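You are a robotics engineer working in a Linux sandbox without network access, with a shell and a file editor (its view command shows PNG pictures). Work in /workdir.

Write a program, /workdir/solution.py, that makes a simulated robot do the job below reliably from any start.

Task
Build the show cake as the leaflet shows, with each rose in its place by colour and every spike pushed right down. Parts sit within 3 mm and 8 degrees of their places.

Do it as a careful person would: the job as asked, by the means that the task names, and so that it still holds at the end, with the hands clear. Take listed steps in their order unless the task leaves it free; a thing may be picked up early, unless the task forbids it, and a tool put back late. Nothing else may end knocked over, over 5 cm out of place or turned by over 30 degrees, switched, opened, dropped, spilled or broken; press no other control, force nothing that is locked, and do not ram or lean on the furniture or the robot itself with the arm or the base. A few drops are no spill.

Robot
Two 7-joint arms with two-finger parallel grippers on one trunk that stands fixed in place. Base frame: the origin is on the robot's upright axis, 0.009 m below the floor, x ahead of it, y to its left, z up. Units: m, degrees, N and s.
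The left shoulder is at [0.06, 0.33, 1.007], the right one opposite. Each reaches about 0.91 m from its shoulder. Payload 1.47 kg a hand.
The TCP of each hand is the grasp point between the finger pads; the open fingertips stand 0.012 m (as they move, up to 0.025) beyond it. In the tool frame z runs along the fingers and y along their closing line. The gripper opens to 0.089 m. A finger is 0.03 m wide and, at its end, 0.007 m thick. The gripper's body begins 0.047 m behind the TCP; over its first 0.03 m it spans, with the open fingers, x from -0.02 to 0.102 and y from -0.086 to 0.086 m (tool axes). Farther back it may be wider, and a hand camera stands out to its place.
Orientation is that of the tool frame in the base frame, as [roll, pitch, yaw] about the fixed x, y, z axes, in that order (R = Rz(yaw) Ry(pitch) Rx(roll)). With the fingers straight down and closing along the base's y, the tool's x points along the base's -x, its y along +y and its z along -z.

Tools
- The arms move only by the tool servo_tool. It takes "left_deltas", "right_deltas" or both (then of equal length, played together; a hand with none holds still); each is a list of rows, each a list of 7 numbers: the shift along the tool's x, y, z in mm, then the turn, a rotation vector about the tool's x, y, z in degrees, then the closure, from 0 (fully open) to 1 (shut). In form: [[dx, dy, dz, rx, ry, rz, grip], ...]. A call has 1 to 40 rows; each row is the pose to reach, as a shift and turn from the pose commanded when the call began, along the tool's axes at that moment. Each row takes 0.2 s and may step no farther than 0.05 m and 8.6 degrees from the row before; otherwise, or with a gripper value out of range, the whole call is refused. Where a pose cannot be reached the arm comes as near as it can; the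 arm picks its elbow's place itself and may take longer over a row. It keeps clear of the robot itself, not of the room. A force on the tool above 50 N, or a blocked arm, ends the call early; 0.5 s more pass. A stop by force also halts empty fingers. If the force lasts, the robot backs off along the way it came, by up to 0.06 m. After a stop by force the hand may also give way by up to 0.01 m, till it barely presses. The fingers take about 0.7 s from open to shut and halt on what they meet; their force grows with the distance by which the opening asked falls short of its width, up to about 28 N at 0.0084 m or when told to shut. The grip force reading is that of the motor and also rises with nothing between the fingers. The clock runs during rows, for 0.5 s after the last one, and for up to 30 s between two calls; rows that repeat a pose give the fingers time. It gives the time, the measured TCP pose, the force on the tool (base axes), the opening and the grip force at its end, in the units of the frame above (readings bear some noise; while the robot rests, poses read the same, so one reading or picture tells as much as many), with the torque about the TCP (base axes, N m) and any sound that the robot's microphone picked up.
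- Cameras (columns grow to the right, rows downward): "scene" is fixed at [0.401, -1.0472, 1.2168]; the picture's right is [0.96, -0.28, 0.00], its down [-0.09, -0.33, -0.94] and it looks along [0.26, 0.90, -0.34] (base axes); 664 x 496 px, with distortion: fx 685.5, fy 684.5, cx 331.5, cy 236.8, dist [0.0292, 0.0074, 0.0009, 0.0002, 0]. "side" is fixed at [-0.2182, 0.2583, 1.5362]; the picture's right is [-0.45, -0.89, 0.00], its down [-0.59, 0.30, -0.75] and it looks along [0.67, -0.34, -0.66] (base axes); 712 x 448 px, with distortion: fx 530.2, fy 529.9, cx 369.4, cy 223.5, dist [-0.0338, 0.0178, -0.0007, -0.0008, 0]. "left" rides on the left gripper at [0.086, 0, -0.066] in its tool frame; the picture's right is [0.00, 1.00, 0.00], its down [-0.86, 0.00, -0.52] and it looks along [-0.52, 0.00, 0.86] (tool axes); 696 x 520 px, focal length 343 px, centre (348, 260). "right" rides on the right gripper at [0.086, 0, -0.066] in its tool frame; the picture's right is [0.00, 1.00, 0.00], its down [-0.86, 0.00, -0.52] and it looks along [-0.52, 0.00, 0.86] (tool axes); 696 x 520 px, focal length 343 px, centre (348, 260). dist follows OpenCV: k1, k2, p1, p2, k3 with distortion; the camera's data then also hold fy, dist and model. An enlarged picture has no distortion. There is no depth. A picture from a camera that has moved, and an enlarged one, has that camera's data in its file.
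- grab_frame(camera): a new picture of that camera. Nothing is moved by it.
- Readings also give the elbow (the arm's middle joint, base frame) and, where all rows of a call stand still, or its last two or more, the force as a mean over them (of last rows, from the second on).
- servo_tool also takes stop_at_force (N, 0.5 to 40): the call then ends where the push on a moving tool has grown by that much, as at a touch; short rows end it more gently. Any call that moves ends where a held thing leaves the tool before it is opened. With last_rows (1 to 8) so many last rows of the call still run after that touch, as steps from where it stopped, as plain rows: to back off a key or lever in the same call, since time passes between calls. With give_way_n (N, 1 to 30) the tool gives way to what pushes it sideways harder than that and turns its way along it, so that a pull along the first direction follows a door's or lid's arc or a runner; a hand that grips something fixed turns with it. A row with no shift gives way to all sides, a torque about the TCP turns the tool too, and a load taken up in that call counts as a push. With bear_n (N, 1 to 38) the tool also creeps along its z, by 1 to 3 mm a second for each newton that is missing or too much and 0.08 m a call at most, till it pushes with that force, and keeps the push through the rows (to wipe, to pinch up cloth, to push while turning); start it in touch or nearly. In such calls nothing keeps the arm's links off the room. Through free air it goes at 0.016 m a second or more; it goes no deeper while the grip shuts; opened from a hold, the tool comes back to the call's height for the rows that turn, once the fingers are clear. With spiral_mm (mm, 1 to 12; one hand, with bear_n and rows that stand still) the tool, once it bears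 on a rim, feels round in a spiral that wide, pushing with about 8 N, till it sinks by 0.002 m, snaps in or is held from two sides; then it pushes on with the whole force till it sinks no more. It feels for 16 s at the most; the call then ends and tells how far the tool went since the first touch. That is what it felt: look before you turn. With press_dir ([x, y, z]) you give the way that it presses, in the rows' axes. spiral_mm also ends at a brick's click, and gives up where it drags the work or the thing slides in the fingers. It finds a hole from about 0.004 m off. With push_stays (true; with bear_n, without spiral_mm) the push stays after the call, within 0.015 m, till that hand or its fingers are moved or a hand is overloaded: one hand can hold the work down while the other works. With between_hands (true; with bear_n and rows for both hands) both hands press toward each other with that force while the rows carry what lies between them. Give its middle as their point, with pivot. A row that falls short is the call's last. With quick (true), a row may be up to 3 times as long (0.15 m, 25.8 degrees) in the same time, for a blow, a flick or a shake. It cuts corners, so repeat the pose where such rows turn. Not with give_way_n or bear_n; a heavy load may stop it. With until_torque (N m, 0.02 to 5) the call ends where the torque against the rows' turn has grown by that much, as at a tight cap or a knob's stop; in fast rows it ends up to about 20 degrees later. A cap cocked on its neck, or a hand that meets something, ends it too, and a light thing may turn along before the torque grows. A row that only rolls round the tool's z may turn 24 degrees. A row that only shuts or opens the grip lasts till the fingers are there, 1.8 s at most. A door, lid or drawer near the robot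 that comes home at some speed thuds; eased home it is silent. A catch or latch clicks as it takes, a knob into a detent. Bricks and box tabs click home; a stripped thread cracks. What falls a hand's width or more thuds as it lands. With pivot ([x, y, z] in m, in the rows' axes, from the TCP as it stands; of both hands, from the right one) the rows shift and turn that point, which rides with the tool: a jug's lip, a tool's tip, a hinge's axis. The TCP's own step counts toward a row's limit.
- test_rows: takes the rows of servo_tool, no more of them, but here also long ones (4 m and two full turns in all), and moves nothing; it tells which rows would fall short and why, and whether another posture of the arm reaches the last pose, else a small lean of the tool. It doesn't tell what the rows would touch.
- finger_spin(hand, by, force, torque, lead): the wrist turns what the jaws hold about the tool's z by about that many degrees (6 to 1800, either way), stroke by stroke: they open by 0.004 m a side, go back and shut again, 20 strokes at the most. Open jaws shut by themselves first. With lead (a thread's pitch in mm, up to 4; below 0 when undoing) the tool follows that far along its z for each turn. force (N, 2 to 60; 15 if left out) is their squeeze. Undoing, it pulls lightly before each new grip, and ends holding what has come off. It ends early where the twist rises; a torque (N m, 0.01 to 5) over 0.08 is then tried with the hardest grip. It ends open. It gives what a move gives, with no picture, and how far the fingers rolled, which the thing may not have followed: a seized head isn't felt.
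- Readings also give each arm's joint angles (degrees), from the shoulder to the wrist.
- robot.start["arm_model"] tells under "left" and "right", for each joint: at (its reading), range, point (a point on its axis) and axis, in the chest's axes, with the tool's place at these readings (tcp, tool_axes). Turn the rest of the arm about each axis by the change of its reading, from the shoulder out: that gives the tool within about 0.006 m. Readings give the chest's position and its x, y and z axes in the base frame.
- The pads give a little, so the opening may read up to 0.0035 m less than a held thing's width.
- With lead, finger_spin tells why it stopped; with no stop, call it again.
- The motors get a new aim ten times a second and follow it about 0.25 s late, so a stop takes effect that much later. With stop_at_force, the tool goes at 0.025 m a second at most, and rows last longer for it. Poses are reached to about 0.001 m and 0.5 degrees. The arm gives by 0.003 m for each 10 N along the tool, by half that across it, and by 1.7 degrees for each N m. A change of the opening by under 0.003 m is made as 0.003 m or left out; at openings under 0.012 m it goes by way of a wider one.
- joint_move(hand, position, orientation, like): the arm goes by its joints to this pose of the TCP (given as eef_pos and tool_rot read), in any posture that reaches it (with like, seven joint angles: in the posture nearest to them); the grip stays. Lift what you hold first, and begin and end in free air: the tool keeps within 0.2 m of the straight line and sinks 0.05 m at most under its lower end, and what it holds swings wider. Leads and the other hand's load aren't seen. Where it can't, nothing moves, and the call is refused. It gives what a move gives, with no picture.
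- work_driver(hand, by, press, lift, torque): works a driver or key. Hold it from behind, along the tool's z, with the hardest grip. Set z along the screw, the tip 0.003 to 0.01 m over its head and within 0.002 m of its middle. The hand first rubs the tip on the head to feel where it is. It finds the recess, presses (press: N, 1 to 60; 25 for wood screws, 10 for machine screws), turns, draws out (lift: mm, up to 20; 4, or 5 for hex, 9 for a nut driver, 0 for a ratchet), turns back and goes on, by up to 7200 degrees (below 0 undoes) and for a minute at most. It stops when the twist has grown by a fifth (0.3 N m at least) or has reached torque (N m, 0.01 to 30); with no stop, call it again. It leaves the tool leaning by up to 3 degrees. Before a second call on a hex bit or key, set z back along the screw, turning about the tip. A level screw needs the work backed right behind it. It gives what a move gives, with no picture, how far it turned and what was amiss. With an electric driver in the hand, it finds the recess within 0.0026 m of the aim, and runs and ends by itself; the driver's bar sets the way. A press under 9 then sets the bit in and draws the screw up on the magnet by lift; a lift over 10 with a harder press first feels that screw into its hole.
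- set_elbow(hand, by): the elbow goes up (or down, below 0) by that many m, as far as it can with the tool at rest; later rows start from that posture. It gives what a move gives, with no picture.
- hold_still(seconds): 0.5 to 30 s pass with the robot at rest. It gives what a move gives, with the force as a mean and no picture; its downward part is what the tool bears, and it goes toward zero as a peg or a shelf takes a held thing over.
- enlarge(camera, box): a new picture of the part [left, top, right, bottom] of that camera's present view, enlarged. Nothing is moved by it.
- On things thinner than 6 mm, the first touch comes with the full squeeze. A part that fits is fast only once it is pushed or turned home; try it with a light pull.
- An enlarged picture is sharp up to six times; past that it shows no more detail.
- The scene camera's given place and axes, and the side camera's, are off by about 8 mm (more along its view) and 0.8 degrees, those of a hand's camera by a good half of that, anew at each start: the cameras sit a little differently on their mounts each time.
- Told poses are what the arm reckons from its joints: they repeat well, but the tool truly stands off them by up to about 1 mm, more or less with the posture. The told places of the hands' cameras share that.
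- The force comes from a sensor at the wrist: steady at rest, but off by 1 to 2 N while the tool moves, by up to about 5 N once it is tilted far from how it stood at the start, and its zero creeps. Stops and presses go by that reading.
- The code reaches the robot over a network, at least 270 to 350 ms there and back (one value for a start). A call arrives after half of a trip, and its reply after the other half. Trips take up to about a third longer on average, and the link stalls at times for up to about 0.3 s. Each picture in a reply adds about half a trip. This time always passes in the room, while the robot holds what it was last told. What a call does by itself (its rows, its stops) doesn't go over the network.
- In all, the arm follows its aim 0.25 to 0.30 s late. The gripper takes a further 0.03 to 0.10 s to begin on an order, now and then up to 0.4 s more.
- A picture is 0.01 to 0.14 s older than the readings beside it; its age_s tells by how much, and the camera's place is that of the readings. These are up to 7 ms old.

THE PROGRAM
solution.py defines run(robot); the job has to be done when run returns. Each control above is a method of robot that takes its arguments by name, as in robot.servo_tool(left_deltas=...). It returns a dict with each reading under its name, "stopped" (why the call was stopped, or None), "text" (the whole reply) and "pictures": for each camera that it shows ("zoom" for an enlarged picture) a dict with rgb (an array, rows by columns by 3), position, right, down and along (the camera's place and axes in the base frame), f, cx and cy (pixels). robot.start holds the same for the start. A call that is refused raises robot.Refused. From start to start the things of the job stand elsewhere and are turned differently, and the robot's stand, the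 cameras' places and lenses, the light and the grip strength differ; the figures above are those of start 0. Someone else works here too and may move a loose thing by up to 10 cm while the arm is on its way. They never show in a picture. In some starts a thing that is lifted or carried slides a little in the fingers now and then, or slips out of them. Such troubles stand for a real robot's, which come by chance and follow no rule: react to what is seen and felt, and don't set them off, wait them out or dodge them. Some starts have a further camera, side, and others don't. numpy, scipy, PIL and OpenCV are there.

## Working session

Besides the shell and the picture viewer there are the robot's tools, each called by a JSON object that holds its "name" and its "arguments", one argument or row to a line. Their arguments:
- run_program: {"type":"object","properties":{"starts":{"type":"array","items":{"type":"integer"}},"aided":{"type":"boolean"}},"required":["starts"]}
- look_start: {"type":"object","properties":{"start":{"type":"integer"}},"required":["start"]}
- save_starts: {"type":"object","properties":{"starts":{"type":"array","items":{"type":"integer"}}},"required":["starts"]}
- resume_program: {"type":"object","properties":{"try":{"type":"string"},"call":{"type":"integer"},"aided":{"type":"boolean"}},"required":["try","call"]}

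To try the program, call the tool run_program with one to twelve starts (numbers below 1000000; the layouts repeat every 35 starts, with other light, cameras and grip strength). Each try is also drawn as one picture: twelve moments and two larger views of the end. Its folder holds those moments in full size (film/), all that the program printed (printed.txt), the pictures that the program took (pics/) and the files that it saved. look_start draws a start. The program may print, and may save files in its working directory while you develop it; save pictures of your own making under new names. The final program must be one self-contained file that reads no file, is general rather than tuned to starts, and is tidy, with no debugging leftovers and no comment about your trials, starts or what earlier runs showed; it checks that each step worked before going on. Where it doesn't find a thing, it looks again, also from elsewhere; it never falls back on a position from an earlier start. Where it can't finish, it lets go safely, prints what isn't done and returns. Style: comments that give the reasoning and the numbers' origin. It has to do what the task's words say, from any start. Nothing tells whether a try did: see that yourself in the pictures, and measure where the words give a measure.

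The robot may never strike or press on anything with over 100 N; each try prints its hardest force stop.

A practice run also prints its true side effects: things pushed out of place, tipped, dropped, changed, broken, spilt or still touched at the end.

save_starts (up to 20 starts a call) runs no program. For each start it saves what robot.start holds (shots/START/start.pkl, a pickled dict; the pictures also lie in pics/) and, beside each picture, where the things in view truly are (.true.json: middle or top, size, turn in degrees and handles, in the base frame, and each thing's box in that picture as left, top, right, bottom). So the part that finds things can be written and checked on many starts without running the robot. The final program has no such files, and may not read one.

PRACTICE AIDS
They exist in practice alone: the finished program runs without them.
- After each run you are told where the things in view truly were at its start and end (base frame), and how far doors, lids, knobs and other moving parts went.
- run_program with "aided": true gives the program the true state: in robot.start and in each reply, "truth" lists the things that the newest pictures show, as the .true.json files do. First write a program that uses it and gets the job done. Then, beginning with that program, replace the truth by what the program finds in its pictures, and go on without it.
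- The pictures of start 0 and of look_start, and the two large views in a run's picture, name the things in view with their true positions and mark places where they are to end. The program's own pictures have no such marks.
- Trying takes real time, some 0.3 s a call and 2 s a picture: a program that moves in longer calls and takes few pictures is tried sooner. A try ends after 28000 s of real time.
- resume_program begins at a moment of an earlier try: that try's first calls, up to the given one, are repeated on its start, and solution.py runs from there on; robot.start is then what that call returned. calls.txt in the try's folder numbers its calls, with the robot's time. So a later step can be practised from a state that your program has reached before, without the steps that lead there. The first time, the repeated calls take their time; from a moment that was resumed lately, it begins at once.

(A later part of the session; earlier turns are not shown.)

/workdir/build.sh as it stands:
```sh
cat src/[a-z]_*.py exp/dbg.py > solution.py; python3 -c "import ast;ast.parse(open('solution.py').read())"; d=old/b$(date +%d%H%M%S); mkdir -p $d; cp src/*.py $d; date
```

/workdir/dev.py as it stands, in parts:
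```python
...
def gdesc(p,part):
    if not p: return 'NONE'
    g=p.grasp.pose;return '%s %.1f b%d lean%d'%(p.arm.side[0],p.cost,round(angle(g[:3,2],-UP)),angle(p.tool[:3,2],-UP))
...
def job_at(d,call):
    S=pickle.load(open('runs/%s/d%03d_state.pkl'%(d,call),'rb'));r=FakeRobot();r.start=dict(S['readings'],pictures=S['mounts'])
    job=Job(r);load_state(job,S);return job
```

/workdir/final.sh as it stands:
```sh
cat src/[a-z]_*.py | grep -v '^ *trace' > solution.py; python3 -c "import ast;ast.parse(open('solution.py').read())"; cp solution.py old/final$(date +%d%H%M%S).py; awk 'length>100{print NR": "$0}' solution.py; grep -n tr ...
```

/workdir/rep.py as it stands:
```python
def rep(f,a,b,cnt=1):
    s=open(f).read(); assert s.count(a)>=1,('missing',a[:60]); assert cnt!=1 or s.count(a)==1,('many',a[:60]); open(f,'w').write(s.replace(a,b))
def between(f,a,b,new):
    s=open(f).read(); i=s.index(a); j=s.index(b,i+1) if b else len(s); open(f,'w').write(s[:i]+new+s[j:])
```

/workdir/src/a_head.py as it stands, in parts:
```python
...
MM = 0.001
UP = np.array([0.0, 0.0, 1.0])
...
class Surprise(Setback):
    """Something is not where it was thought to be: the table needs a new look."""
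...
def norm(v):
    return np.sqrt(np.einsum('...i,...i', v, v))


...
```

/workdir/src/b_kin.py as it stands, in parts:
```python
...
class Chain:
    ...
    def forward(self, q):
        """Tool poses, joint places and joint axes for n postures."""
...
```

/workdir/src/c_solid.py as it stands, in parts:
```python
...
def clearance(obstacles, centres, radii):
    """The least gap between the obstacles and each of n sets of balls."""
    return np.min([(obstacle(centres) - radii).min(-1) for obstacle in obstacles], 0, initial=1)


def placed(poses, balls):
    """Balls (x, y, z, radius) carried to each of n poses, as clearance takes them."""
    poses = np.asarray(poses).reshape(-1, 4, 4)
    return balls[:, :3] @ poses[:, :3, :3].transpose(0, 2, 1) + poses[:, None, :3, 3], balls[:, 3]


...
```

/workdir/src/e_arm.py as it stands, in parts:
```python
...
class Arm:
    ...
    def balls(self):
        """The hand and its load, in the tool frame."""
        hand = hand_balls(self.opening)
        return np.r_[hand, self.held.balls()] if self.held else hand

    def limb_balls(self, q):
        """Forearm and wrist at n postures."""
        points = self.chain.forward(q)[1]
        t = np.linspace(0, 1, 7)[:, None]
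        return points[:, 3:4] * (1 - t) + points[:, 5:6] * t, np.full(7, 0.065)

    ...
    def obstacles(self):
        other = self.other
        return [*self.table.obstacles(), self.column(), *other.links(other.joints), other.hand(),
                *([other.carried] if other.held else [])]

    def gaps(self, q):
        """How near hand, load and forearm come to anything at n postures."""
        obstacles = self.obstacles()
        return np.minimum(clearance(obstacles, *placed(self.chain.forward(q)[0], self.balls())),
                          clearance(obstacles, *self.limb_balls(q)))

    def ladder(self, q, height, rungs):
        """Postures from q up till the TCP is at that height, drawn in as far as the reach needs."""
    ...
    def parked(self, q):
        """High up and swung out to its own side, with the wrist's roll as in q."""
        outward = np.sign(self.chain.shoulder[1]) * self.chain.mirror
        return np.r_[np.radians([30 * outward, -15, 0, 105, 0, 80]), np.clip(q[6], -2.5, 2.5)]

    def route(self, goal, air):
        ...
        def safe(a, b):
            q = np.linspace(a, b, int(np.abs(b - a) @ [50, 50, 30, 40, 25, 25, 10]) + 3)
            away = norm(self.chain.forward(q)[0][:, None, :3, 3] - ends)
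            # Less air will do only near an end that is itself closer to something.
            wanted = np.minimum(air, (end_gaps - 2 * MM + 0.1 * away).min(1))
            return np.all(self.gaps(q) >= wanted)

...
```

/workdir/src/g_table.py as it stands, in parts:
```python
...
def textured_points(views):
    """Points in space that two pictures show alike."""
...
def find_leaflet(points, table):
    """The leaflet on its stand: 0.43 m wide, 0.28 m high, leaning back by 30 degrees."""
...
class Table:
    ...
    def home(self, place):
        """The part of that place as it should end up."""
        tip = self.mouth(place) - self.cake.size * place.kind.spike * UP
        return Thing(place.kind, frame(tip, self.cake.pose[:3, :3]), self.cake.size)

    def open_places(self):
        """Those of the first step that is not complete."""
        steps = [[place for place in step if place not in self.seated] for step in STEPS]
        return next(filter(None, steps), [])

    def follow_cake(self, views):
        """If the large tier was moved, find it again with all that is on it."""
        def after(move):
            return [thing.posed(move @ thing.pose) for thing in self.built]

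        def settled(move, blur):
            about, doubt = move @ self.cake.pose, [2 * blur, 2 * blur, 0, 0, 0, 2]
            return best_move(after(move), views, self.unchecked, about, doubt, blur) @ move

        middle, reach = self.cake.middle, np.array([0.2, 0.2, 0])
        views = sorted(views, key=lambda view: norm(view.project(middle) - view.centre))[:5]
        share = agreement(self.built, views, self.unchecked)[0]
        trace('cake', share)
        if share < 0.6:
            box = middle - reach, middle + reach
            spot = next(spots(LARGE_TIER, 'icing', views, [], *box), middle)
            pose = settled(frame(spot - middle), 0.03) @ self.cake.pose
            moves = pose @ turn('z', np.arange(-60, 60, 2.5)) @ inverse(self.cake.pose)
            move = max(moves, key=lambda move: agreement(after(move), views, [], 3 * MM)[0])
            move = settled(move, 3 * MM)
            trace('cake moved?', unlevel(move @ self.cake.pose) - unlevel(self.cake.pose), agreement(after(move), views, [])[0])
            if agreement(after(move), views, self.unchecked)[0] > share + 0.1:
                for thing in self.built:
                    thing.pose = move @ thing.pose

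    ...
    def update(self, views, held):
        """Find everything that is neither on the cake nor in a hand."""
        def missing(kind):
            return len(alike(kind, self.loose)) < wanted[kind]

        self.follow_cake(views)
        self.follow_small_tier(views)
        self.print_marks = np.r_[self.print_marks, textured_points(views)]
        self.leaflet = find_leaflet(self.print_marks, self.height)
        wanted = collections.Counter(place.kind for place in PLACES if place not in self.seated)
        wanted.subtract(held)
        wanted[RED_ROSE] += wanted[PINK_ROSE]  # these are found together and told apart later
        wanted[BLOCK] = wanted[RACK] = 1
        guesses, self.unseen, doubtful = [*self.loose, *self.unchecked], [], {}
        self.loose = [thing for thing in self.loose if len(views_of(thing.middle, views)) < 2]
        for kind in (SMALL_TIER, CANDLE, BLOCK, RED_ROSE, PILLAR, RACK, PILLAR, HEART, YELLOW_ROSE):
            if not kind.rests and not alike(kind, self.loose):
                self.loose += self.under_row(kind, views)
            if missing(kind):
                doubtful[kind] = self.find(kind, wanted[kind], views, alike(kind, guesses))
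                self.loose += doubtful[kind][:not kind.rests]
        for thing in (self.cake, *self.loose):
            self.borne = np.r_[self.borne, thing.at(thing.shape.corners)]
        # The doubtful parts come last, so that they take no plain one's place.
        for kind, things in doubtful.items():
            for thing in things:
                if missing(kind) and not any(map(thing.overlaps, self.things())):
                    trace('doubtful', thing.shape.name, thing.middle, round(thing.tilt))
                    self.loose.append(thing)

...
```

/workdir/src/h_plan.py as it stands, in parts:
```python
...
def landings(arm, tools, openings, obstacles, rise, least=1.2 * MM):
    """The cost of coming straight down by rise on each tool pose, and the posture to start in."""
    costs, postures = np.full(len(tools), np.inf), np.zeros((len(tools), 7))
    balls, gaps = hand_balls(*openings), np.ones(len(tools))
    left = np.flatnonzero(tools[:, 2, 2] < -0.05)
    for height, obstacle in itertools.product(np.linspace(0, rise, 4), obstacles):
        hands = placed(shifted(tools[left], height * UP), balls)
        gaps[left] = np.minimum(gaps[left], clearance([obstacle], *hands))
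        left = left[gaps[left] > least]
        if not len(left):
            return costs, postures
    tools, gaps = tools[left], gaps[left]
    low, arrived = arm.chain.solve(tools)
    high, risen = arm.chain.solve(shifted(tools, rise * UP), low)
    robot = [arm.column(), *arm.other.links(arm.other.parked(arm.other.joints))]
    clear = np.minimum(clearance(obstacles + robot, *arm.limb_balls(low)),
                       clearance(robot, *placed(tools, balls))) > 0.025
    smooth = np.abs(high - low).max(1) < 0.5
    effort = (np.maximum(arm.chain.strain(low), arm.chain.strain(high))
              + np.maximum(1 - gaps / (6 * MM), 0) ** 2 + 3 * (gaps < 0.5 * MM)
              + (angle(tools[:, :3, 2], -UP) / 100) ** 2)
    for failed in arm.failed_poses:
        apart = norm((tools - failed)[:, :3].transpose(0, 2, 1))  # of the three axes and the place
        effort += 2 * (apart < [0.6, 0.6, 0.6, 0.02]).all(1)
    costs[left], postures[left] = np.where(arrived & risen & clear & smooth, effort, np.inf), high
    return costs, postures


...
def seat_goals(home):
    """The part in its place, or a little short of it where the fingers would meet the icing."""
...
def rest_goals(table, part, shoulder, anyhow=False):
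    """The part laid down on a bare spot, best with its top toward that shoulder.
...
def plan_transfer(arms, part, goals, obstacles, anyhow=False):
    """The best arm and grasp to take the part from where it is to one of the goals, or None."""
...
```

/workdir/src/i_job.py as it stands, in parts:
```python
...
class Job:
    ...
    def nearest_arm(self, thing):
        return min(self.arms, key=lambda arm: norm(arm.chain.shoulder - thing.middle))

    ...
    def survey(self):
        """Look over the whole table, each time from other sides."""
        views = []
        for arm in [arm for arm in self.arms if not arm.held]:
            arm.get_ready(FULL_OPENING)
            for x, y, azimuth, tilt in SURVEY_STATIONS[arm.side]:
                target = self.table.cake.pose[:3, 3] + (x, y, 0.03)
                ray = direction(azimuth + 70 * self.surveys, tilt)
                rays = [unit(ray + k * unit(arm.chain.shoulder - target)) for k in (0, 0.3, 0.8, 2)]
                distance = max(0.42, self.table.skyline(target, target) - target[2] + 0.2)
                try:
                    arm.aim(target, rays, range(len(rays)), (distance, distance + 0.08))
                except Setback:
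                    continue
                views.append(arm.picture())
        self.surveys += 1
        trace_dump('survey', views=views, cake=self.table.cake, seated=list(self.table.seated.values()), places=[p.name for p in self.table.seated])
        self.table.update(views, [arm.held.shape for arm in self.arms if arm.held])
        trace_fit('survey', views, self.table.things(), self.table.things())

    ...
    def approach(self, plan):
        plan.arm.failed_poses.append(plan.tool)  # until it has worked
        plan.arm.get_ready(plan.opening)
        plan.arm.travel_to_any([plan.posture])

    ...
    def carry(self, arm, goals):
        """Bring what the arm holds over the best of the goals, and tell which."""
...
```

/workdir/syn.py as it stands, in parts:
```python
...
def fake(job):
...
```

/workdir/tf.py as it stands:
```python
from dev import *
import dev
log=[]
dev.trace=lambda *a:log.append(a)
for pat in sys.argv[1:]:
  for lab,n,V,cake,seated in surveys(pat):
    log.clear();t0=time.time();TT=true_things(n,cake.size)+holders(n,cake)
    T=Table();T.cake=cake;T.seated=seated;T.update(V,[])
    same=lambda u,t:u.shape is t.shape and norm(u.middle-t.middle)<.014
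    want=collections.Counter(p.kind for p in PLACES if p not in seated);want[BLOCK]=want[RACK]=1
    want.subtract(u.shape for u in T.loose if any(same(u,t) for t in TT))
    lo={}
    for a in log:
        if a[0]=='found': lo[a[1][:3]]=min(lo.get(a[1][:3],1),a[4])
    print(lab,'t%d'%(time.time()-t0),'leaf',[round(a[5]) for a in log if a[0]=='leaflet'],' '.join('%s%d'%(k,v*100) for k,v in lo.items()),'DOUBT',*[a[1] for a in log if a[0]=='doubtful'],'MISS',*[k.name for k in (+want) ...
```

```bash
cd /workdir && export OMP_NUM_THREADS=1 && ls runs/039_start29/*state.pkl | tr '\n' ' '; cat > t1.py <<'EOF'
from syn import *
import re
def st(run,call):
    cs=[int(f.split('/d')[-1][:3]) for f in glob.glob(f'runs/{run}/d*_state.pkl')]
    return job_at(run,min(c for c in cs if c>=call))
for run,call,pos,rel in(('039_start29',182,[0.461,-0.216,0.750],1),('039_start29',229,[0.497,0.225,0.744],0),('030_start111',737,[0.430,0.041,0.735],0)):
    job=st(run,call);T=job.table;fake(job)
    for a in job.arms:a.failed_poses=[]
    p=min(T.loose,key=lambda t:norm(t.middle-pos))
    place=[x for x in T.open_places() if x.kind is p.shape][0]
    goals=rest_goals(T,p,job.nearest_arm(T.cake).chain.shoulder) if rel else seat_goals(T.home(place))
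    plan=plan_transfer(job.arms,p,goals,T.obstacles(p));print(run,call,gdesc(plan,p))
    a=plan.arm;q=plan.posture;t0=time.time()
    try: job.approach(plan);print('ok',len(a.trail),time.time()-t0)
    except Setback as e:
        print(e,time.time()-t0,np.degrees(q).round(),np.degrees(a.joints).round(),a.gaps([q,a.joints]))
        for h in (.85,.9,.95,1.0,1.1):
            r=a.ladder(q,h,[.12,.3,.6,1]);print(h,len(r),np.degrees(r[-1]).round(),[round(a.gaps(np.linspace(x,y,8)).min()/MM) for x,y in zip(r,r[1:]+[a.parked(q)])])
EOF
python3 t1.py
```

```text
runs/039_start29/d000_state.pkl runs/039_start29/d105_state.pkl runs/039_start29/d138_state.pkl runs/039_start29/d166_state.pkl runs/039_start29/d185_state.pkl runs/039_start29/d215_state.pkl runs/039_start29/d239_state.pkl runs/039_start29/d283_state.pkl runs/039_start29/d291_state.pkl runs/039_start29/d329_state.pkl runs/039_start29/d383_state.pkl runs/039_start29/d418_state.pkl runs/039_start29/d461_state.pkl runs/039_start29/d496_state.pkl runs/039_start29/d527_state.pkl runs/039_start29/d562_state.pkl runs/039_start29/d610_state.pkl runs/039_start29/d650_state.pkl runs/039_start29/d693_state.pkl runs/039_start29/d775_state.pkl runs/039_start29/d830_state.pkl 039_start29 182 l 4.9 b120 lean59
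the left arm finds no clear way 2.901120662689209 [ 81.  56. -16.  76. -54.  63. 123.] [-30. -15.  -0. 105.   0.  80. 143.] [0.008 0.158]
0.85 5 [ 82.  52. -16.  77. -54.  65. 120.] [7, 4, 1, -2, -2]
0.9 5 [ 82.  47. -16.  77. -53.  68. 116.] [5, 0, -4, -4, -3]
0.95 5 [ 82.  43. -16.  76. -53.  71. 112.] [3, -2, -4, -4, 6]
1.0 5 [ 82.  40. -17.  73. -52.  74. 107.] [1, -4, -4, 1, 16]
1.1 5 [ 82.  38. -17.  62. -50.  82.  96.] [-1, -4, -3, 13, 33]Traceback (most recent call last):
  File "/workdir/t1.py", line 10, in <module>
    place=[x for x in T.open_places() if x.kind is p.shape][0]
          ~~~~~~~~~~~~~~~~~~~~~~~~~~~~~~~~~~~~~~~~~~~~~~~~~^^^
IndexError: list index out of range
```

```bash
cd /workdir && export OMP_NUM_THREADS=1 && grep -A22 "^inspect @229" runs/039_start29/log.txt | cut -c1-170; sed -i "s/('039_start29',182,\[0.461,-0.216,0.750\],1),('039_start29',229,\[0.497,0.225,0.744\],0),('030_start111',737,\[0.430,0.041,0.735\],0)/('030_start111',737,[0.430,0.041,0.735],0),/" t1.py; python3 t1.py
```

```text
inspect @229 red rose l:0.81/149 l:0.70/151 [-0.1 -2.6 -3.3] 89.77 89.72
   redness 0.63
plan rose 2 (red rose) right [0.497 0.225 0.744] tilt89 cost 2.15 beta-24 lean65 open 42.80
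      #230 t456/356 l joint [0.436 0.548 1.152] lean10 w40.3 [0.2 0.8 0.3] 
      #231 t458/357 r servo [0.437 -0.547 1.151] lean10 w43.2 [-0.1 0.8 0.0] 
      #232 t460/359 r joint [0.438 -0.546 1.180] lean10 w43.2 [0.3 1.0 -0.6] 
      #233 t463/360 r joint [0.474 0.232 1.180] lean65 w43.2 [-0.1 1.2 -0.4] 
      #234 t465/361 r joint [0.474 0.232 0.799] lean65 w43.2 [-0.4 1.9 -1.0] 
last @235 red rose r:0.87/135 [0.7 -0.4 0.0]
      #236 t467/363 r servo [0.476 0.230 0.791] lean65 w43.2 [-0.2 1.3 -0.4] 
      #237 t470/364 r servo [0.475 0.231 0.757] lean65 w43.2 [-0.1 1.2 -0.2] 
      #238 t473/366 r servo [0.476 0.231 0.757] lean65 w31.0 [-0.1 1.3 -0.4] 
      #239 t475/367 r servo [0.476 0.231 0.799] lean65 w31.0 [-0.2 1.5 -0.4] 
SETBACK the right arm finds no clear way
state @239
      #240 t499/409 r joint [0.476 0.231 1.185] lean65 w31.0 [-0.2 1.3 -1.1] 
      #241 t502/412 r joint [0.427 0.193 1.185] lean51 w31.0 [0.0 0.8 0.2] 
      #242 t518/425 r servo [0.427 0.191 0.801] lean50 w31.0 [-0.2 0.3 -0.1] 
      #243 t520/427 r servo [0.427 0.193 0.781] lean51 w31.0 [-0.5 0.7 0.2] 
      #244 t523/429 r servo [0.426 0.194 0.761] lean51 w31.0 [-0.4 0.2 1.6] 
      #245 t525/431 r servo [0.426 0.193 0.760] lean50 w38.9 [-0.1 0.6 0.1] 
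      #246 t528/432 r servo [0.426 0.193 0.802] lean50 w38.9 [-0.2 0.4 0.5] 
      #247 t529/433 r joint [0.425 0.193 0.878] lean50 w38.9 [0.1 0.9 0.1] 
030_start111 737 l 2.9 b36 lean56
the left arm finds no clear way 4.796068906784058 [  4.  24.   8. 128.  68.  60. -21.] [ 10.  19.   3. 114.  36.  64.  93.] [0.003 0.045]
0.85 5 [  4.  16.   8. 130.  65.  63. -15.] [3, 3, 3, 9, 24]
0.9 5 [  4.   9.   7. 130.  63.  67.  -8.] [3, 3, 8, 29, 54]
0.95 5 [  3.   4.   7. 128.  61.  71.  -2.] [3, 3, 21, 49, 80]
1.0 5 [  3.  -1.   7. 126.  59.  76.   4.] [3, 4, 29, 62, 91]
1.1 5 [  2.  -7.   6. 117.  57.  85.  15.] [3, 13, 48, 86, 124]
```

```bash
cd /workdir && export OMP_NUM_THREADS=1 && cat > e1.py <<'EOF'
from rep import *
rep('src/e_arm.py','''            # Less air will do only near an end that is itself closer to something.
            wanted = np.minimum(air, (end_gaps - 2 * MM + 0.1 * away).min(1))
''','''            # Less air will do only within 0.2 m of an end that is itself closer to something.
            wanted = np.minimum(air, (end_gaps - 2 * MM + air * away / 0.2).min(1))
''')
EOF
python3 e1.py; python3 t1.py; cat > t2.py <<'EOF'
from syn import *
job=job_at('039_start29',239);T=job.table;fake(job);a=job.right
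print(a.held)
place=T.open_places()[0];print(place.name)
qs=[]
orig=a.travel_to
def tt(q,air=.02): qs.append(q);return orig(q,air)
a.travel_to=tt;t0=time.time()
try: job.carry(a,seat_goals(T.home(place)));print('ok',len(qs),time.time()-t0,[a.chain.forward(q)[0][0][:3,3].round(3) for q in a.trail])
except Setback as e:
    print(e,len(qs),time.time()-t0)
    q=qs[0];s=a.joints;print(np.degrees([s,q]).round(),a.gaps([s,q]))
    for h in (.85,.9,.95,1.0,1.1,1.18):
        r=a.ladder(s,h,[.12,.3,.6,1])+a.ladder(q,h,[.12,.3,.6,1])[::-1];print(h,len(r),[round(a.gaps(np.linspace(x,y,8)).min()/MM) for x,y in zip(r,r[1:])])
EOF
python3 t2.py
```

```text
030_start111 737 l 2.9 b36 lean56
ok 5 3.4662251472473145
<dev.Thing object at 0x7f576256c590>
rose 2 (red rose)
the right arm finds no clear way 18 24.746703386306763
[[ 81.  61. -19.  72. -60.  61. 124.]
 [ 20.  27.   5. 101.  15.  31. 143.]] [0.031 0.026]
0.85 6 [28, 24, 18, 12, -45]
0.9 6 [25, 18, 10, 5, -29]
0.95 10 [23, 13, 5, 5, 11, 47, 43, 33, 26]
1.0 10 [20, 10, 5, 6, 21, 48, 46, 39, 26]
1.1 10 [16, 5, 5, 17, 42, 62, 46, 47, 26]
1.18 10 [13, 5, 5, 8, 8, 73, 47, 47, 26]
```

```bash
cd /workdir && export OMP_NUM_THREADS=1 && cat > e1.py <<'EOF'
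from rep import *
rep('src/h_plan.py','''    clear = np.minimum(clearance(obstacles + robot, *arm.limb_balls(low)),
                       clearance(robot, *placed(tools, balls))) > 0.025
''','''    forearm, radii = arm.limb_balls(low)
    clear = np.min([clearance(obstacles + robot, forearm, radii),
                    clearance(robot, forearm + 0.12 * UP, radii),  # on its way up and out
                    clearance(robot, *placed(tools, balls))], 0) > 0.025
''')
EOF
python3 e1.py; sed -i "s/in(('030_start111'/in(('039_start29',182,[0.461,-0.216,0.750],1),('030_start111'/" t1.py; python3 t1.py;  (timeout 560 python3 syn.py 400 460 > o1.txt 2>&1 &) ; timeout 560 python3 syn.py 460 520 > o2.txt 2>&1; sleep 20; cat o1.txt o2.txt | awk '{print $1,$2}' | sort | uniq -c; grep -h '!' o1.txt o2.txt | cut -c1-250
```

```text
039_start29 182 l 5.0 b120 lean60
the left arm finds no clear way 3.0470306873321533 [ 82.  50. -18.  87. -64.  52. 126.] [-30. -15.  -0. 105.   0.  80. 143.] [0.012 0.158]
0.85 5 [ 82.  45. -18.  89. -63.  54. 122.] [10, 8, 5, 2, 2]
0.9 5 [ 82.  40. -17.  89. -62.  56. 118.] [9, 4, 0, -1, 1]
0.95 5 [ 83.  36. -17.  88. -60.  59. 113.] [7, 2, -1, 0, 8]
1.0 5 [ 83.  32. -17.  86. -59.  62. 107.] [5, 0, -1, 4, 17]
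1.1 5 [ 83.  28. -16.  78. -55.  69.  96.] [3, -1, 0, 14, 38]
030_start111 737 l 2.9 b36 lean56
ok 5 3.5642471313476562
     79 OK r1
     40 OK r2
      1 OK r3
OK   r3 426 L2 t180 gap5block [ 0.51 -0.35] 40s r 3.8 b108 lean72 SPIKE | ->t90 y-0.05 | l 2.6 b24 lean65 | !the left arm finds no cl | r 2.9 b36 lean53
```

```bash
cd /workdir && export OMP_NUM_THREADS=1 && cat >> t1.py <<'EOF'
        r=a.ladder(q,1.0,[.12,.3,.6,1])
        for x in r:
            print([(i,getattr(getattr(o,'shape',0),'name',''),round(clearance([o],*placed(a.chain.forward(x)[0],a.balls()))[0]/MM),round(clearance([o],*a.limb_balls(x))[0]/MM)) for i,o in enumerate(a.obstacles()[::-1]) if min(clearance([o],*placed(a.chain.forward(x)[0],a.balls()))[0],clearance([o],*a.limb_balls(x))[0])<.04])
EOF
python3 t1.py
```

```text
039_start29 182 l 5.0 b120 lean60
the left arm finds no clear way 3.3699088096618652 [ 82.  50. -18.  87. -64.  52. 126.] [-30. -15.  -0. 105.   0.  80. 143.] [0.012 0.158]
0.85 5 [ 82.  45. -18.  89. -63.  54. 122.] [10, 8, 5, 2, 2]
0.9 5 [ 82.  40. -17.  89. -62.  56. 118.] [9, 4, 0, -1, 1]
0.95 5 [ 83.  36. -17.  88. -60.  59. 113.] [7, 2, -1, 0, 8]
1.0 5 [ 83.  32. -17.  86. -59.  62. 107.] [5, 0, -1, 4, 17]
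1.1 5 [ 83.  28. -16.  78. -55.  69.  96.] [3, -1, 0, 14, 38]
[(5, '', 12, 43), (16, '', 24, 218)]
[(5, '', 5, 41)]
[(5, '', 0, 41)]
[(5, '', 4, 45)]
[(5, '', 17, 50)]
030_start111 737 l 2.9 b36 lean56
ok 5 3.7032721042633057
```

```bash
cd /workdir && export OMP_NUM_THREADS=1 && cat > e1.py <<'EOF'
from rep import *
between('src/h_plan.py','    forearm, radii = arm.limb_balls(low)','    smooth = ','''    forearm = arm.limb_balls(low)
    clear = clearance(obstacles, *forearm) > 0.025
    # Also higher up: under the other arm's shoulder, there would be no way in or out.
    for (centres, radii), height in itertools.product((forearm, placed(tools, balls)), (0, 0.13)):
        clear &= clearance(robot, centres + height * UP, radii) > 0.025 - 0.1 * height
''')
EOF
python3 e1.py; python3 t1.py;  (timeout 560 python3 syn.py 400 460 > o1.txt 2>&1 &) ; timeout 560 python3 syn.py 520 580 > o2.txt 2>&1; sleep 20; cat o1.txt o2.txt | awk '{print $1,$2}' | sort | uniq -c; grep -h '!' o1.txt o2.txt | cut -c1-250
```

```text
039_start29 182 l 5.0 b120 lean60
ok 2 0.08719110488891602
030_start111 737 l 2.9 b36 lean56
ok 5 4.037463903427124
     75 OK r1
     44 OK r2
      1 OK r3
```

```bash
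cd /workdir && export OMP_NUM_THREADS=1 && cat > e1.py <<'EOF'
from rep import *
rep('src/g_table.py','''        self.print_marks = np.r_[self.print_marks, textured_points(views)]
        self.leaflet = find_leaflet(self.print_marks, self.height)
''','')
rep('src/g_table.py','''    def follow_cake(self, views):''','''    def follow_leaflet(self, views):
        self.print_marks = np.r_[self.print_marks, textured_points(views)]
        self.leaflet = find_leaflet(self.print_marks, self.height)

    def follow_cake(self, views):''')
rep('src/i_job.py','''        self.table.update(views, [arm''','''        self.table.follow_leaflet(views)
        if not self.table.leaflet and self.surveys < 3:
            raise Surprise('the leaflet, which the arms have to clear, is nowhere to be seen')
        self.table.update(views, [arm''')
EOF
python3 e1.py; grep -n "update(" tf.py; sed -i 's/\(\w*\)\.update(V/\1.follow_leaflet(V);\1.update(V/; s/\(\w*\)\.update(views/\1.follow_leaflet(views);\1.update(views/' tf.py; grep -n "update(" tf.py; sh final.sh; python3 lint.py; sh build.sh
```

```text
8:    T=Table();T.cake=cake;T.seated=seated;T.update(V,[])
8:    T=Table();T.cake=cake;T.seated=seated;T.follow_leaflet(V);T.update(V,[])
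  2285  14095 111484 solution.py
unused def run
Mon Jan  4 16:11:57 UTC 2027
```

{"name": "run_program", "arguments": {
  "starts": [20,25,55,60,64,56,57,62,63,61]
}}

```text
start 20: the program ran to its end; ended at 1517 s after 671 calls; force stops 0; side effects: none; picture: runs/042_start20/film.png
truly, at the start (base frame, m): large cake tier middle [0.46, 0.056, 0.772], turned -84.0 degrees; cake pillar middle [0.662, 0.383, 0.784], turned -92.0 degrees; cake pillar middle [0.66, 0.331, 0.784], turned -92.0 degrees; cake pillar middle [0.658, 0.28, 0.784], turned -92.0 degrees; cake pillar middle [0.656, 0.228, 0.784], turned -92.0 degrees; pink rose middle [0.415, -0.27, 0.762], turned -89.0 degrees; red rose middle [0.429, -0.125, 0.748], turned -143.0 degrees; yellow rose middle [0.417, -0.332, 0.762], turned 51.0 degrees; red rose middle [0.613, -0.312, 0.738], turned -179.0 degrees; pink rose middle [0.598, -0.187, 0.738], turned 11.0 degrees; small cake tier middle [0.434, 0.437, 0.775], turned -103.0 degrees; cake candle middle [0.529, -0.189, 0.786], turned -89.0 degrees; cake candle middle [0.53, -0.241, 0.786], turned -89.0 degrees; cake candle middle [0.532, -0.293, 0.786], turned -89.0 degrees; cake candle middle [0.533, -0.345, 0.786], turned -89.0 degrees; heart topper middle [0.664, 0.435, 0.779], turned -92.0 degrees
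truly, at the end (base frame, m): large cake tier middle [0.46, 0.056, 0.772], turned -84.0 degrees; cake pillar middle [0.417, 0.003, 0.84], turned -147.0 degrees; cake pillar middle [0.514, 0.013, 0.84], turned -97.0 degrees; cake pillar middle [0.407, 0.099, 0.84], turned -117.0 degrees; cake pillar middle [0.504, 0.109, 0.84], turned -117.0 degrees; pink rose middle [0.399, 0.142, 0.818], turned -92.0 degrees; red rose middle [0.374, -0.006, 0.818], turned 111.0 degrees; yellow rose middle [0.355, 0.046, 0.818], turned 148.0 degrees; red rose middle [0.364, 0.1, 0.818], turned -110.0 degrees; pink rose middle [0.417, -0.041, 0.818], turned 131.0 degrees; small cake tier middle [0.46, 0.056, 0.927], turned -174.0 degrees; cake candle middle [0.497, 0.059, 0.972], turned -33.0 degrees; cake candle middle [0.464, 0.019, 0.973], turned -113.0 degrees; cake candle middle [0.456, 0.093, 0.972], turned 78.0 degrees; cake candle middle [0.423, 0.053, 0.972], turned -54.0 degrees; heart topper middle [0.46, 0.056, 0.992], turned -85.0 degrees
The cake is built.

start 25: the program ran to its end; ended at 1652 s after 700 calls; force stops 0; side effects: none; picture: runs/042_start25/film.png
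truly, at the start (base frame, m): large cake tier middle [0.647, 0.024, 0.764], turned -82.0 degrees; cake pillar middle [0.632, 0.435, 0.774], turned -51.0 degrees; cake pillar middle [0.661, 0.398, 0.774], turned -51.0 degrees; cake pillar middle [0.691, 0.36, 0.774], turned -51.0 degrees; cake pillar middle [0.72, 0.323, 0.774], turned -51.0 degrees; pink rose middle [0.574, -0.297, 0.754], turned -84.0 degrees; red rose middle [0.568, -0.24, 0.754], turned -14.0 degrees; yellow rose middle [0.579, -0.411, 0.732], turned -53.0 degrees; red rose middle [0.616, -0.407, 0.742], turned 84.0 degrees; pink rose middle [0.769, -0.191, 0.742], turned 105.0 degrees; small cake tier middle [0.485, 0.289, 0.766], turned -117.0 degrees; cake candle middle [0.673, -0.216, 0.776], turned -84.0 degrees; cake candle middle [0.677, -0.263, 0.776], turned -84.0 degrees; cake candle middle [0.682, -0.31, 0.776], turned -84.0 degrees; cake candle middle [0.686, -0.357, 0.776], turned -84.0 degrees; heart topper middle [0.602, 0.472, 0.77], turned -51.0 degrees
truly, at the end (base frame, m): large cake tier middle [0.648, 0.024, 0.764], turned -82.0 degrees; cake pillar middle [0.598, 0.062, 0.826], turned -75.0 degrees; cake pillar middle [0.686, 0.074, 0.826], turned -73.0 degrees; cake pillar middle [0.698, -0.014, 0.826], turned 157.0 degrees; cake pillar middle [0.61, -0.026, 0.826], turned -114.0 degrees; pink rose middle [0.588, 0.1, 0.805], turned 2.0 degrees; red rose middle [0.571, -0.036, 0.805], turned -18.0 degrees; yellow rose middle [0.552, 0.01, 0.805], turned 91.0 degrees; red rose middle [0.558, 0.06, 0.805], turned 73.0 degrees; pink rose middle [0.611, -0.066, 0.805], turned 124.0 degrees; small cake tier middle [0.648, 0.024, 0.905], turned -172.0 degrees; cake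 candle middle [0.681, 0.029, 0.947], turned -88.0 degrees; cake candle middle [0.644, 0.058, 0.946], turned -137.0 degrees; cake candle middle [0.653, -0.009, 0.947], turned 14.0 degrees; cake candle middle [0.615, 0.02, 0.946], turned 103.0 degrees; heart topper middle [0.649, 0.024, 0.965], turned 97.0 degrees
The cake is built.

start 55: the program ran to its end; ended at 1646 s after 703 calls; force stops 0; side effects: none; picture: runs/042_start55/film.png
truly, at the start (base frame, m): large cake tier middle [0.46, 0.056, 0.772], turned -84.0 degrees; cake pillar middle [0.662, 0.383, 0.784], turned -92.0 degrees; cake pillar middle [0.66, 0.331, 0.784], turned -92.0 degrees; cake pillar middle [0.658, 0.28, 0.784], turned -92.0 degrees; cake pillar middle [0.656, 0.228, 0.784], turned -92.0 degrees; pink rose middle [0.415, -0.27, 0.762], turned -89.0 degrees; red rose middle [0.429, -0.125, 0.748], turned -143.0 degrees; yellow rose middle [0.417, -0.332, 0.762], turned 51.0 degrees; red rose middle [0.613, -0.312, 0.738], turned -179.0 degrees; pink rose middle [0.598, -0.187, 0.738], turned 11.0 degrees; small cake tier middle [0.435, 0.437, 0.775], turned -103.0 degrees; cake candle middle [0.529, -0.189, 0.786], turned -89.0 degrees; cake candle middle [0.53, -0.241, 0.786], turned -89.0 degrees; cake candle middle [0.532, -0.293, 0.786], turned -89.0 degrees; cake candle middle [0.533, -0.345, 0.786], turned -89.0 degrees; heart topper middle [0.664, 0.435, 0.779], turned -92.0 degrees
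truly, at the end (base frame, m): large cake tier middle [0.46, 0.056, 0.772], turned -84.0 degrees; cake pillar middle [0.417, 0.002, 0.84], turned -136.0 degrees; cake pillar middle [0.514, 0.013, 0.84], turned -136.0 degrees; cake pillar middle [0.407, 0.1, 0.84], turned -127.0 degrees; cake pillar middle [0.504, 0.109, 0.84], turned -126.0 degrees; pink rose middle [0.399, 0.142, 0.818], turned -92.0 degrees; red rose middle [0.375, -0.006, 0.818], turned -154.0 degrees; yellow rose middle [0.355, 0.045, 0.818], turned 158.0 degrees; red rose middle [0.364, 0.099, 0.818], turned -111.0 degrees; pink rose middle [0.417, -0.041, 0.818], turned 132.0 degrees; small cake tier middle [0.46, 0.056, 0.927], turned -174.0 degrees; cake candle middle [0.456, 0.092, 0.973], turned -94.0 degrees; cake candle middle [0.463, 0.018, 0.972], turned 86.0 degrees; cake candle middle [0.497, 0.06, 0.972], turned -92.0 degrees; cake candle middle [0.423, 0.052, 0.972], turned -82.0 degrees; heart topper middle [0.461, 0.056, 0.992], turned -84.0 degrees
Setback: the red rose has been moved.
The cake is built.

start 60: the program ran to its end; ended at 1672 s after 719 calls; force stops 0; side effects: none; picture: runs/042_start60/film.png
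truly, at the start (base frame, m): large cake tier middle [0.647, 0.023, 0.764], turned -82.0 degrees; cake pillar middle [0.632, 0.434, 0.774], turned -51.0 degrees; cake pillar middle [0.661, 0.397, 0.774], turned -51.0 degrees; cake pillar middle [0.691, 0.36, 0.774], turned -51.0 degrees; cake pillar middle [0.72, 0.323, 0.774], turned -51.0 degrees; pink rose middle [0.574, -0.297, 0.754], turned -84.0 degrees; red rose middle [0.568, -0.24, 0.754], turned -14.0 degrees; yellow rose middle [0.579, -0.412, 0.732], turned -53.0 degrees; red rose middle [0.616, -0.408, 0.742], turned 84.0 degrees; pink rose middle [0.769, -0.192, 0.742], turned 105.0 degrees; small cake tier middle [0.485, 0.289, 0.766], turned -117.0 degrees; cake candle middle [0.673, -0.216, 0.776], turned -84.0 degrees; cake candle middle [0.677, -0.263, 0.776], turned -84.0 degrees; cake candle middle [0.682, -0.31, 0.776], turned -84.0 degrees; cake candle middle [0.686, -0.357, 0.776], turned -84.0 degrees; heart topper middle [0.602, 0.471, 0.77], turned -51.0 degrees
truly, at the end (base frame, m): large cake tier middle [0.648, 0.023, 0.764], turned -82.0 degrees; cake pillar middle [0.598, 0.061, 0.826], turned -124.0 degrees; cake pillar middle [0.686, 0.073, 0.826], turned -67.0 degrees; cake pillar middle [0.61, -0.026, 0.826], turned -113.0 degrees; cake pillar middle [0.698, -0.014, 0.826], turned -70.0 degrees; pink rose middle [0.588, 0.1, 0.805], turned 3.0 degrees; red rose middle [0.571, -0.036, 0.805], turned -17.0 degrees; yellow rose middle [0.552, 0.01, 0.805], turned 33.0 degrees; red rose middle [0.558, 0.06, 0.805], turned 73.0 degrees; pink rose middle [0.611, -0.066, 0.805], turned 114.0 degrees; small cake tier middle [0.649, 0.023, 0.905], turned -172.0 degrees; cake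 candle middle [0.654, -0.01, 0.946], turned 153.0 degrees; cake candle middle [0.683, 0.028, 0.947], turned -91.0 degrees; cake candle middle [0.645, 0.057, 0.946], turned -125.0 degrees; cake candle middle [0.615, 0.019, 0.946], turned 102.0 degrees; heart topper middle [0.649, 0.023, 0.965], turned 97.0 degrees
The cake is built.

start 64: the program ran to its end; ended at 1699 s after 725 calls; force stops 0; side effects: none; picture: runs/042_start64/film.png
truly, at the start (base frame, m): large cake tier middle [0.557, 0.008, 0.776], turned 100.0 degrees; cake pillar middle [0.696, 0.396, 0.788], turned -76.0 degrees; cake pillar middle [0.709, 0.344, 0.788], turned -76.0 degrees; cake pillar middle [0.722, 0.292, 0.788], turned -76.0 degrees; cake pillar middle [0.735, 0.24, 0.788], turned -76.0 degrees; pink rose middle [0.558, -0.275, 0.765], turned -81.0 degrees; red rose middle [0.461, -0.215, 0.751], turned -28.0 degrees; yellow rose middle [0.622, -0.415, 0.751], turned -61.0 degrees; red rose middle [0.807, -0.206, 0.74], turned -117.0 degrees; pink rose middle [0.612, -0.233, 0.765], turned -161.0 degrees; small cake tier middle [0.511, 0.402, 0.778], turned 134.0 degrees; cake candle middle [0.664, -0.176, 0.79], turned -81.0 degrees; cake candle middle [0.672, -0.229, 0.79], turned -81.0 degrees; cake candle middle [0.681, -0.282, 0.79], turned -81.0 degrees; cake candle middle [0.69, -0.335, 0.79], turned -81.0 degrees; heart topper middle [0.683, 0.448, 0.782], turned -76.0 degrees
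truly, at the end (base frame, m): large cake tier middle [0.557, 0.008, 0.776], turned 99.0 degrees; cake pillar middle [0.5, 0.049, 0.846], turned -146.0 degrees; cake pillar middle [0.516, -0.05, 0.846], turned -136.0 degrees; cake pillar middle [0.599, 0.065, 0.846], turned -116.0 degrees; cake pillar middle [0.615, -0.034, 0.846], turned -95.0 degrees; pink rose middle [0.627, -0.077, 0.823], turned -70.0 degrees; red rose middle [0.641, 0.077, 0.823], turned 96.0 degrees; yellow rose middle [0.665, 0.025, 0.823], turned -105.0 degrees; red rose middle [0.66, -0.031, 0.823], turned -106.0 degrees; pink rose middle [0.595, 0.11, 0.823], turned 178.0 degrees; small cake tier middle [0.558, 0.007, 0.936], turned 99.0 degrees; cake candle middle [0.564, -0.03, 0.983], turned 39.0 degrees; cake candle middle [0.595, 0.013, 0.983], turned 99.0 degrees; cake candle middle [0.552, 0.046, 0.983], turned 179.0 degrees; cake candle middle [0.52, 0.001, 0.983], turned 1.0 degrees; heart topper middle [0.558, 0.008, 1.004], turned -80.0 degrees
The cake is built.

start 56: the program ran to its end; ended at 1594 s after 650 calls; force stops 0; side effects: none; picture: runs/042_start56/film.png
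truly, at the start (base frame, m): large cake tier middle [0.517, 0.005, 0.786], turned 8.0 degrees; cake pillar middle [0.766, 0.266, 0.798], turned -80.0 degrees; cake pillar middle [0.776, 0.214, 0.798], turned -80.0 degrees; cake pillar middle [0.785, 0.162, 0.798], turned -80.0 degrees; cake pillar middle [0.795, 0.111, 0.798], turned -80.0 degrees; pink rose middle [0.54, -0.387, 0.761], turned 5.0 degrees; red rose middle [0.432, -0.397, 0.751], turned -38.0 degrees; yellow rose middle [0.567, -0.465, 0.761], turned 111.0 degrees; red rose middle [0.723, -0.552, 0.751], turned -161.0 degrees; pink rose middle [0.639, -0.257, 0.775], turned -166.0 degrees; small cake tier middle [0.543, 0.36, 0.788], turned 126.0 degrees; cake candle middle [0.695, -0.206, 0.799], turned -86.0 degrees; cake candle middle [0.698, -0.259, 0.799], turned -86.0 degrees; cake candle middle [0.702, -0.311, 0.799], turned -86.0 degrees; cake candle middle [0.705, -0.364, 0.799], turned -86.0 degrees; heart topper middle [0.757, 0.318, 0.792], turned -80.0 degrees
truly, at the end (base frame, m): large cake tier middle [0.517, 0.005, 0.786], turned 8.0 degrees; cake pillar middle [0.462, 0.047, 0.855], turned -151.0 degrees; cake pillar middle [0.573, -0.037, 0.855], turned -92.0 degrees; cake pillar middle [0.475, -0.051, 0.855], turned -73.0 degrees; cake pillar middle [0.559, 0.061, 0.855], turned -93.0 degrees; pink rose middle [0.617, -0.035, 0.832], turned 35.0 degrees; red rose middle [0.477, -0.095, 0.832], turned 65.0 degrees; yellow rose middle [0.532, -0.102, 0.832], turned 132.0 degrees; red rose middle [0.584, -0.08, 0.832], turned -114.0 degrees; pink rose middle [0.432, -0.062, 0.832], turned -156.0 degrees; small cake tier middle [0.518, 0.006, 0.944], turned 99.0 degrees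; cake candle middle [0.555, 0.011, 0.99], turned 150.0 degrees; cake candle middle [0.523, -0.032, 0.99], turned -57.0 degrees; cake candle middle [0.512, 0.043, 0.99], turned -57.0 degrees; cake candle middle [0.48, 0.0, 0.99], turned 172.0 degrees; heart topper middle [0.517, 0.006, 1.01], turned -171.0 degrees
The cake is built.

start 57: the program ran to its end; ended at 1511 s after 648 calls; force stops 0; side effects: none; picture: runs/042_start57/film.png
truly, at the start (base frame, m): large cake tier middle [0.516, 0.001, 0.774], turned -75.0 degrees; cake pillar middle [0.519, 0.342, 0.785], turned -81.0 degrees; cake pillar middle [0.526, 0.296, 0.785], turned -81.0 degrees; cake pillar middle [0.533, 0.25, 0.785], turned -81.0 degrees; cake pillar middle [0.541, 0.204, 0.785], turned -81.0 degrees; pink rose middle [0.379, -0.32, 0.744], turned 80.0 degrees; red rose middle [0.386, -0.256, 0.744], turned 55.0 degrees; yellow rose middle [0.465, -0.429, 0.744], turned 2.0 degrees; red rose middle [0.58, -0.313, 0.765], turned 134.0 degrees; pink rose middle [0.566, -0.259, 0.765], turned -156.0 degrees; small cake tier middle [0.385, 0.267, 0.777], turned 82.0 degrees; cake candle middle [0.606, -0.205, 0.786], turned -76.0 degrees; cake candle middle [0.618, -0.251, 0.786], turned -76.0 degrees; cake candle middle [0.629, -0.296, 0.786], turned -76.0 degrees; cake candle middle [0.641, -0.341, 0.786], turned -76.0 degrees; heart topper middle [0.512, 0.388, 0.78], turned -81.0 degrees
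truly, at the end (base frame, m): large cake tier middle [0.516, 0.001, 0.774], turned -75.0 degrees; cake pillar middle [0.463, 0.032, 0.835], turned -155.0 degrees; cake pillar middle [0.485, -0.052, 0.835], turned -87.0 degrees; cake pillar middle [0.547, 0.054, 0.835], turned -117.0 degrees; cake pillar middle [0.57, -0.03, 0.835], turned -66.0 degrees; pink rose middle [0.449, 0.069, 0.815], turned -161.0 degrees; red rose middle [0.424, 0.026, 0.815], turned 173.0 degrees; yellow rose middle [0.424, -0.023, 0.815], turned 40.0 degrees; red rose middle [0.448, -0.066, 0.815], turned 141.0 degrees; pink rose middle [0.491, -0.09, 0.815], turned -150.0 degrees; small cake tier middle [0.517, 0.001, 0.914], turned 15.0 degrees; cake candle middle [0.549, 0.01, 0.955], turned -36.0 degrees; cake candle middle [0.508, 0.033, 0.955], turned -170.0 degrees; cake candle middle [0.525, -0.031, 0.955], turned 40.0 degrees; cake candle middle [0.484, -0.007, 0.955], turned -38.0 degrees; heart topper middle [0.517, 0.001, 0.973], turned -76.0 degrees
The cake is built.

start 62: the program ran to its end; ended at 1605 s after 710 calls; force stops 0; side effects: none; picture: runs/042_start62/film.png
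truly, at the start (base frame, m): large cake tier middle [0.407, 0.024, 0.767], turned -93.0 degrees; cake pillar middle [0.655, 0.278, 0.78], turned -97.0 degrees; cake pillar middle [0.649, 0.226, 0.78], turned -97.0 degrees; cake pillar middle [0.642, 0.173, 0.78], turned -97.0 degrees; cake pillar middle [0.635, 0.121, 0.78], turned -97.0 degrees; pink rose middle [0.292, -0.257, 0.743], turned -37.0 degrees; red rose middle [0.302, -0.197, 0.743], turned -114.0 degrees; yellow rose middle [0.25, -0.309, 0.737], turned 91.0 degrees; red rose middle [0.379, -0.545, 0.737], turned 169.0 degrees; pink rose middle [0.469, -0.299, 0.757], turned 179.0 degrees; small cake tier middle [0.474, 0.4, 0.77], turned -130.0 degrees; cake candle middle [0.536, -0.264, 0.781], turned -101.0 degrees; cake candle middle [0.526, -0.315, 0.781], turned -101.0 degrees; cake candle middle [0.516, -0.367, 0.781], turned -101.0 degrees; cake candle middle [0.506, -0.419, 0.781], turned -101.0 degrees; heart topper middle [0.662, 0.331, 0.774], turned -97.0 degrees
truly, at the end (base frame, m): large cake tier middle [0.408, 0.024, 0.767], turned -93.0 degrees; cake pillar middle [0.357, -0.023, 0.837], turned -179.0 degrees; cake pillar middle [0.361, 0.076, 0.837], turned -141.0 degrees; cake pillar middle [0.455, -0.027, 0.837], turned -132.0 degrees; cake pillar middle [0.46, 0.071, 0.837], turned -140.0 degrees; pink rose middle [0.349, -0.066, 0.814], turned 80.0 degrees; red rose middle [0.317, 0.083, 0.814], turned -47.0 degrees; yellow rose middle [0.301, 0.029, 0.814], turned 62.0 degrees; red rose middle [0.312, -0.025, 0.814], turned 102.0 degrees; pink rose middle [0.358, 0.12, 0.814], turned -147.0 degrees; small cake tier middle [0.409, 0.024, 0.925], turned 177.0 degrees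; cake candle middle [0.446, 0.022, 0.971], turned -68.0 degrees; cake candle middle [0.411, 0.061, 0.971], turned -164.0 degrees; cake candle middle [0.407, -0.015, 0.971], turned 17.0 degrees; cake candle middle [0.371, 0.026, 0.971], turned -30.0 degrees; heart topper middle [0.409, 0.023, 0.992], turned -92.0 degrees
Setback: the pink rose has been moved.
The cake is built.

start 63: the program ran to its end; ended at 1584 s after 670 calls; force stops 0; side effects: none; picture: runs/042_start63/film.png
truly, at the start (base frame, m): large cake tier middle [0.542, -0.104, 0.783], turned -95.0 degrees; cake pillar middle [0.665, 0.251, 0.794], turned -90.0 degrees; cake pillar middle [0.664, 0.201, 0.794], turned -90.0 degrees; cake pillar middle [0.664, 0.152, 0.794], turned -90.0 degrees; cake pillar middle [0.664, 0.102, 0.794], turned -90.0 degrees; pink rose middle [0.305, -0.385, 0.75], turned -70.0 degrees; red rose middle [0.419, -0.353, 0.773], turned -6.0 degrees; yellow rose middle [0.308, -0.479, 0.75], turned 112.0 degrees; red rose middle [0.497, -0.546, 0.76], turned -20.0 degrees; pink rose middle [0.48, -0.369, 0.773], turned -156.0 degrees; small cake tier middle [0.493, 0.228, 0.785], turned 153.0 degrees; cake candle middle [0.524, -0.312, 0.796], turned -76.0 degrees; cake candle middle [0.536, -0.36, 0.796], turned -76.0 degrees; cake candle middle [0.547, -0.409, 0.796], turned -76.0 degrees; cake candle middle [0.559, -0.457, 0.796], turned -76.0 degrees; heart topper middle [0.665, 0.301, 0.789], turned -90.0 degrees
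truly, at the end (base frame, m): large cake tier middle [0.542, -0.105, 0.783], turned -95.0 degrees; cake pillar middle [0.5, -0.054, 0.848], turned -155.0 degrees; cake pillar middle [0.491, -0.146, 0.848], turned -96.0 degrees; cake pillar middle [0.592, -0.062, 0.848], turned -126.0 degrees; cake pillar middle [0.584, -0.154, 0.848], turned -116.0 degrees; pink rose middle [0.499, -0.012, 0.826], turned -10.0 degrees; red rose middle [0.451, -0.147, 0.826], turned 0.0 degrees; yellow rose middle [0.441, -0.096, 0.826], turned -128.0 degrees; red rose middle [0.459, -0.046, 0.826], turned -14.0 degrees; pink rose middle [0.484, -0.188, 0.826], turned -151.0 degrees; small cake tier middle [0.542, -0.104, 0.931], turned -5.0 degrees; cake candle middle [0.577, -0.106, 0.975], turned -61.0 degrees; cake candle middle [0.539, -0.139, 0.975], turned -21.0 degrees; cake candle middle [0.545, -0.068, 0.975], turned 18.0 degrees; cake candle middle [0.507, -0.1, 0.975], turned 57.0 degrees; heart topper middle [0.542, -0.104, 0.994], turned 86.0 degrees
The cake is built.

start 61: the program ran to its end; ended at 1405 s after 649 calls; force stops 0; side effects: none; picture: runs/042_start61/film.png
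truly, at the start (base frame, m): large cake tier middle [0.521, -0.128, 0.777], turned -87.0 degrees; cake pillar middle [0.623, 0.231, 0.789], turned -86.0 degrees; cake pillar middle [0.627, 0.18, 0.789], turned -86.0 degrees; cake pillar middle [0.63, 0.13, 0.789], turned -86.0 degrees; cake pillar middle [0.633, 0.079, 0.789], turned -86.0 degrees; pink rose middle [0.369, -0.551, 0.748], turned -172.0 degrees; red rose middle [0.363, -0.351, 0.744], turned 35.0 degrees; yellow rose middle [0.416, -0.577, 0.748], turned 157.0 degrees; red rose middle [0.486, -0.655, 0.748], turned 168.0 degrees; pink rose middle [0.482, -0.387, 0.767], turned -169.0 degrees; small cake tier middle [0.421, 0.159, 0.78], turned 121.0 degrees; cake candle middle [0.539, -0.341, 0.79], turned -89.0 degrees; cake candle middle [0.539, -0.392, 0.79], turned -89.0 degrees; cake candle middle [0.54, -0.443, 0.79], turned -89.0 degrees; cake candle middle [0.54, -0.493, 0.79], turned -89.0 degrees; heart topper middle [0.62, 0.282, 0.784], turned -86.0 degrees
truly, at the end (base frame, m): large cake tier middle [0.521, -0.128, 0.777], turned -87.0 degrees; cake pillar middle [0.471, -0.084, 0.844], turned -93.0 degrees; cake pillar middle [0.477, -0.179, 0.844], turned -152.0 degrees; cake pillar middle [0.571, -0.173, 0.844], turned 91.0 degrees; cake pillar middle [0.566, -0.078, 0.844], turned -113.0 degrees; pink rose middle [0.464, -0.042, 0.822], turned -42.0 degrees; red rose middle [0.434, -0.186, 0.822], turned -14.0 degrees; yellow rose middle [0.418, -0.134, 0.822], turned -139.0 degrees; red rose middle [0.428, -0.082, 0.822], turned -71.0 degrees; pink rose middle [0.475, -0.221, 0.822], turned -115.0 degrees; small cake tier middle [0.522, -0.129, 0.929], turned 93.0 degrees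; cake candle middle [0.524, -0.165, 0.973], turned -12.0 degrees; cake candle middle [0.558, -0.128, 0.973], turned -106.0 degrees; cake candle middle [0.519, -0.093, 0.973], turned -7.0 degrees; cake candle middle [0.485, -0.131, 0.973], turned -82.0 degrees; heart topper middle [0.522, -0.13, 0.993], turned 93.0 degrees
The cake is built.
```

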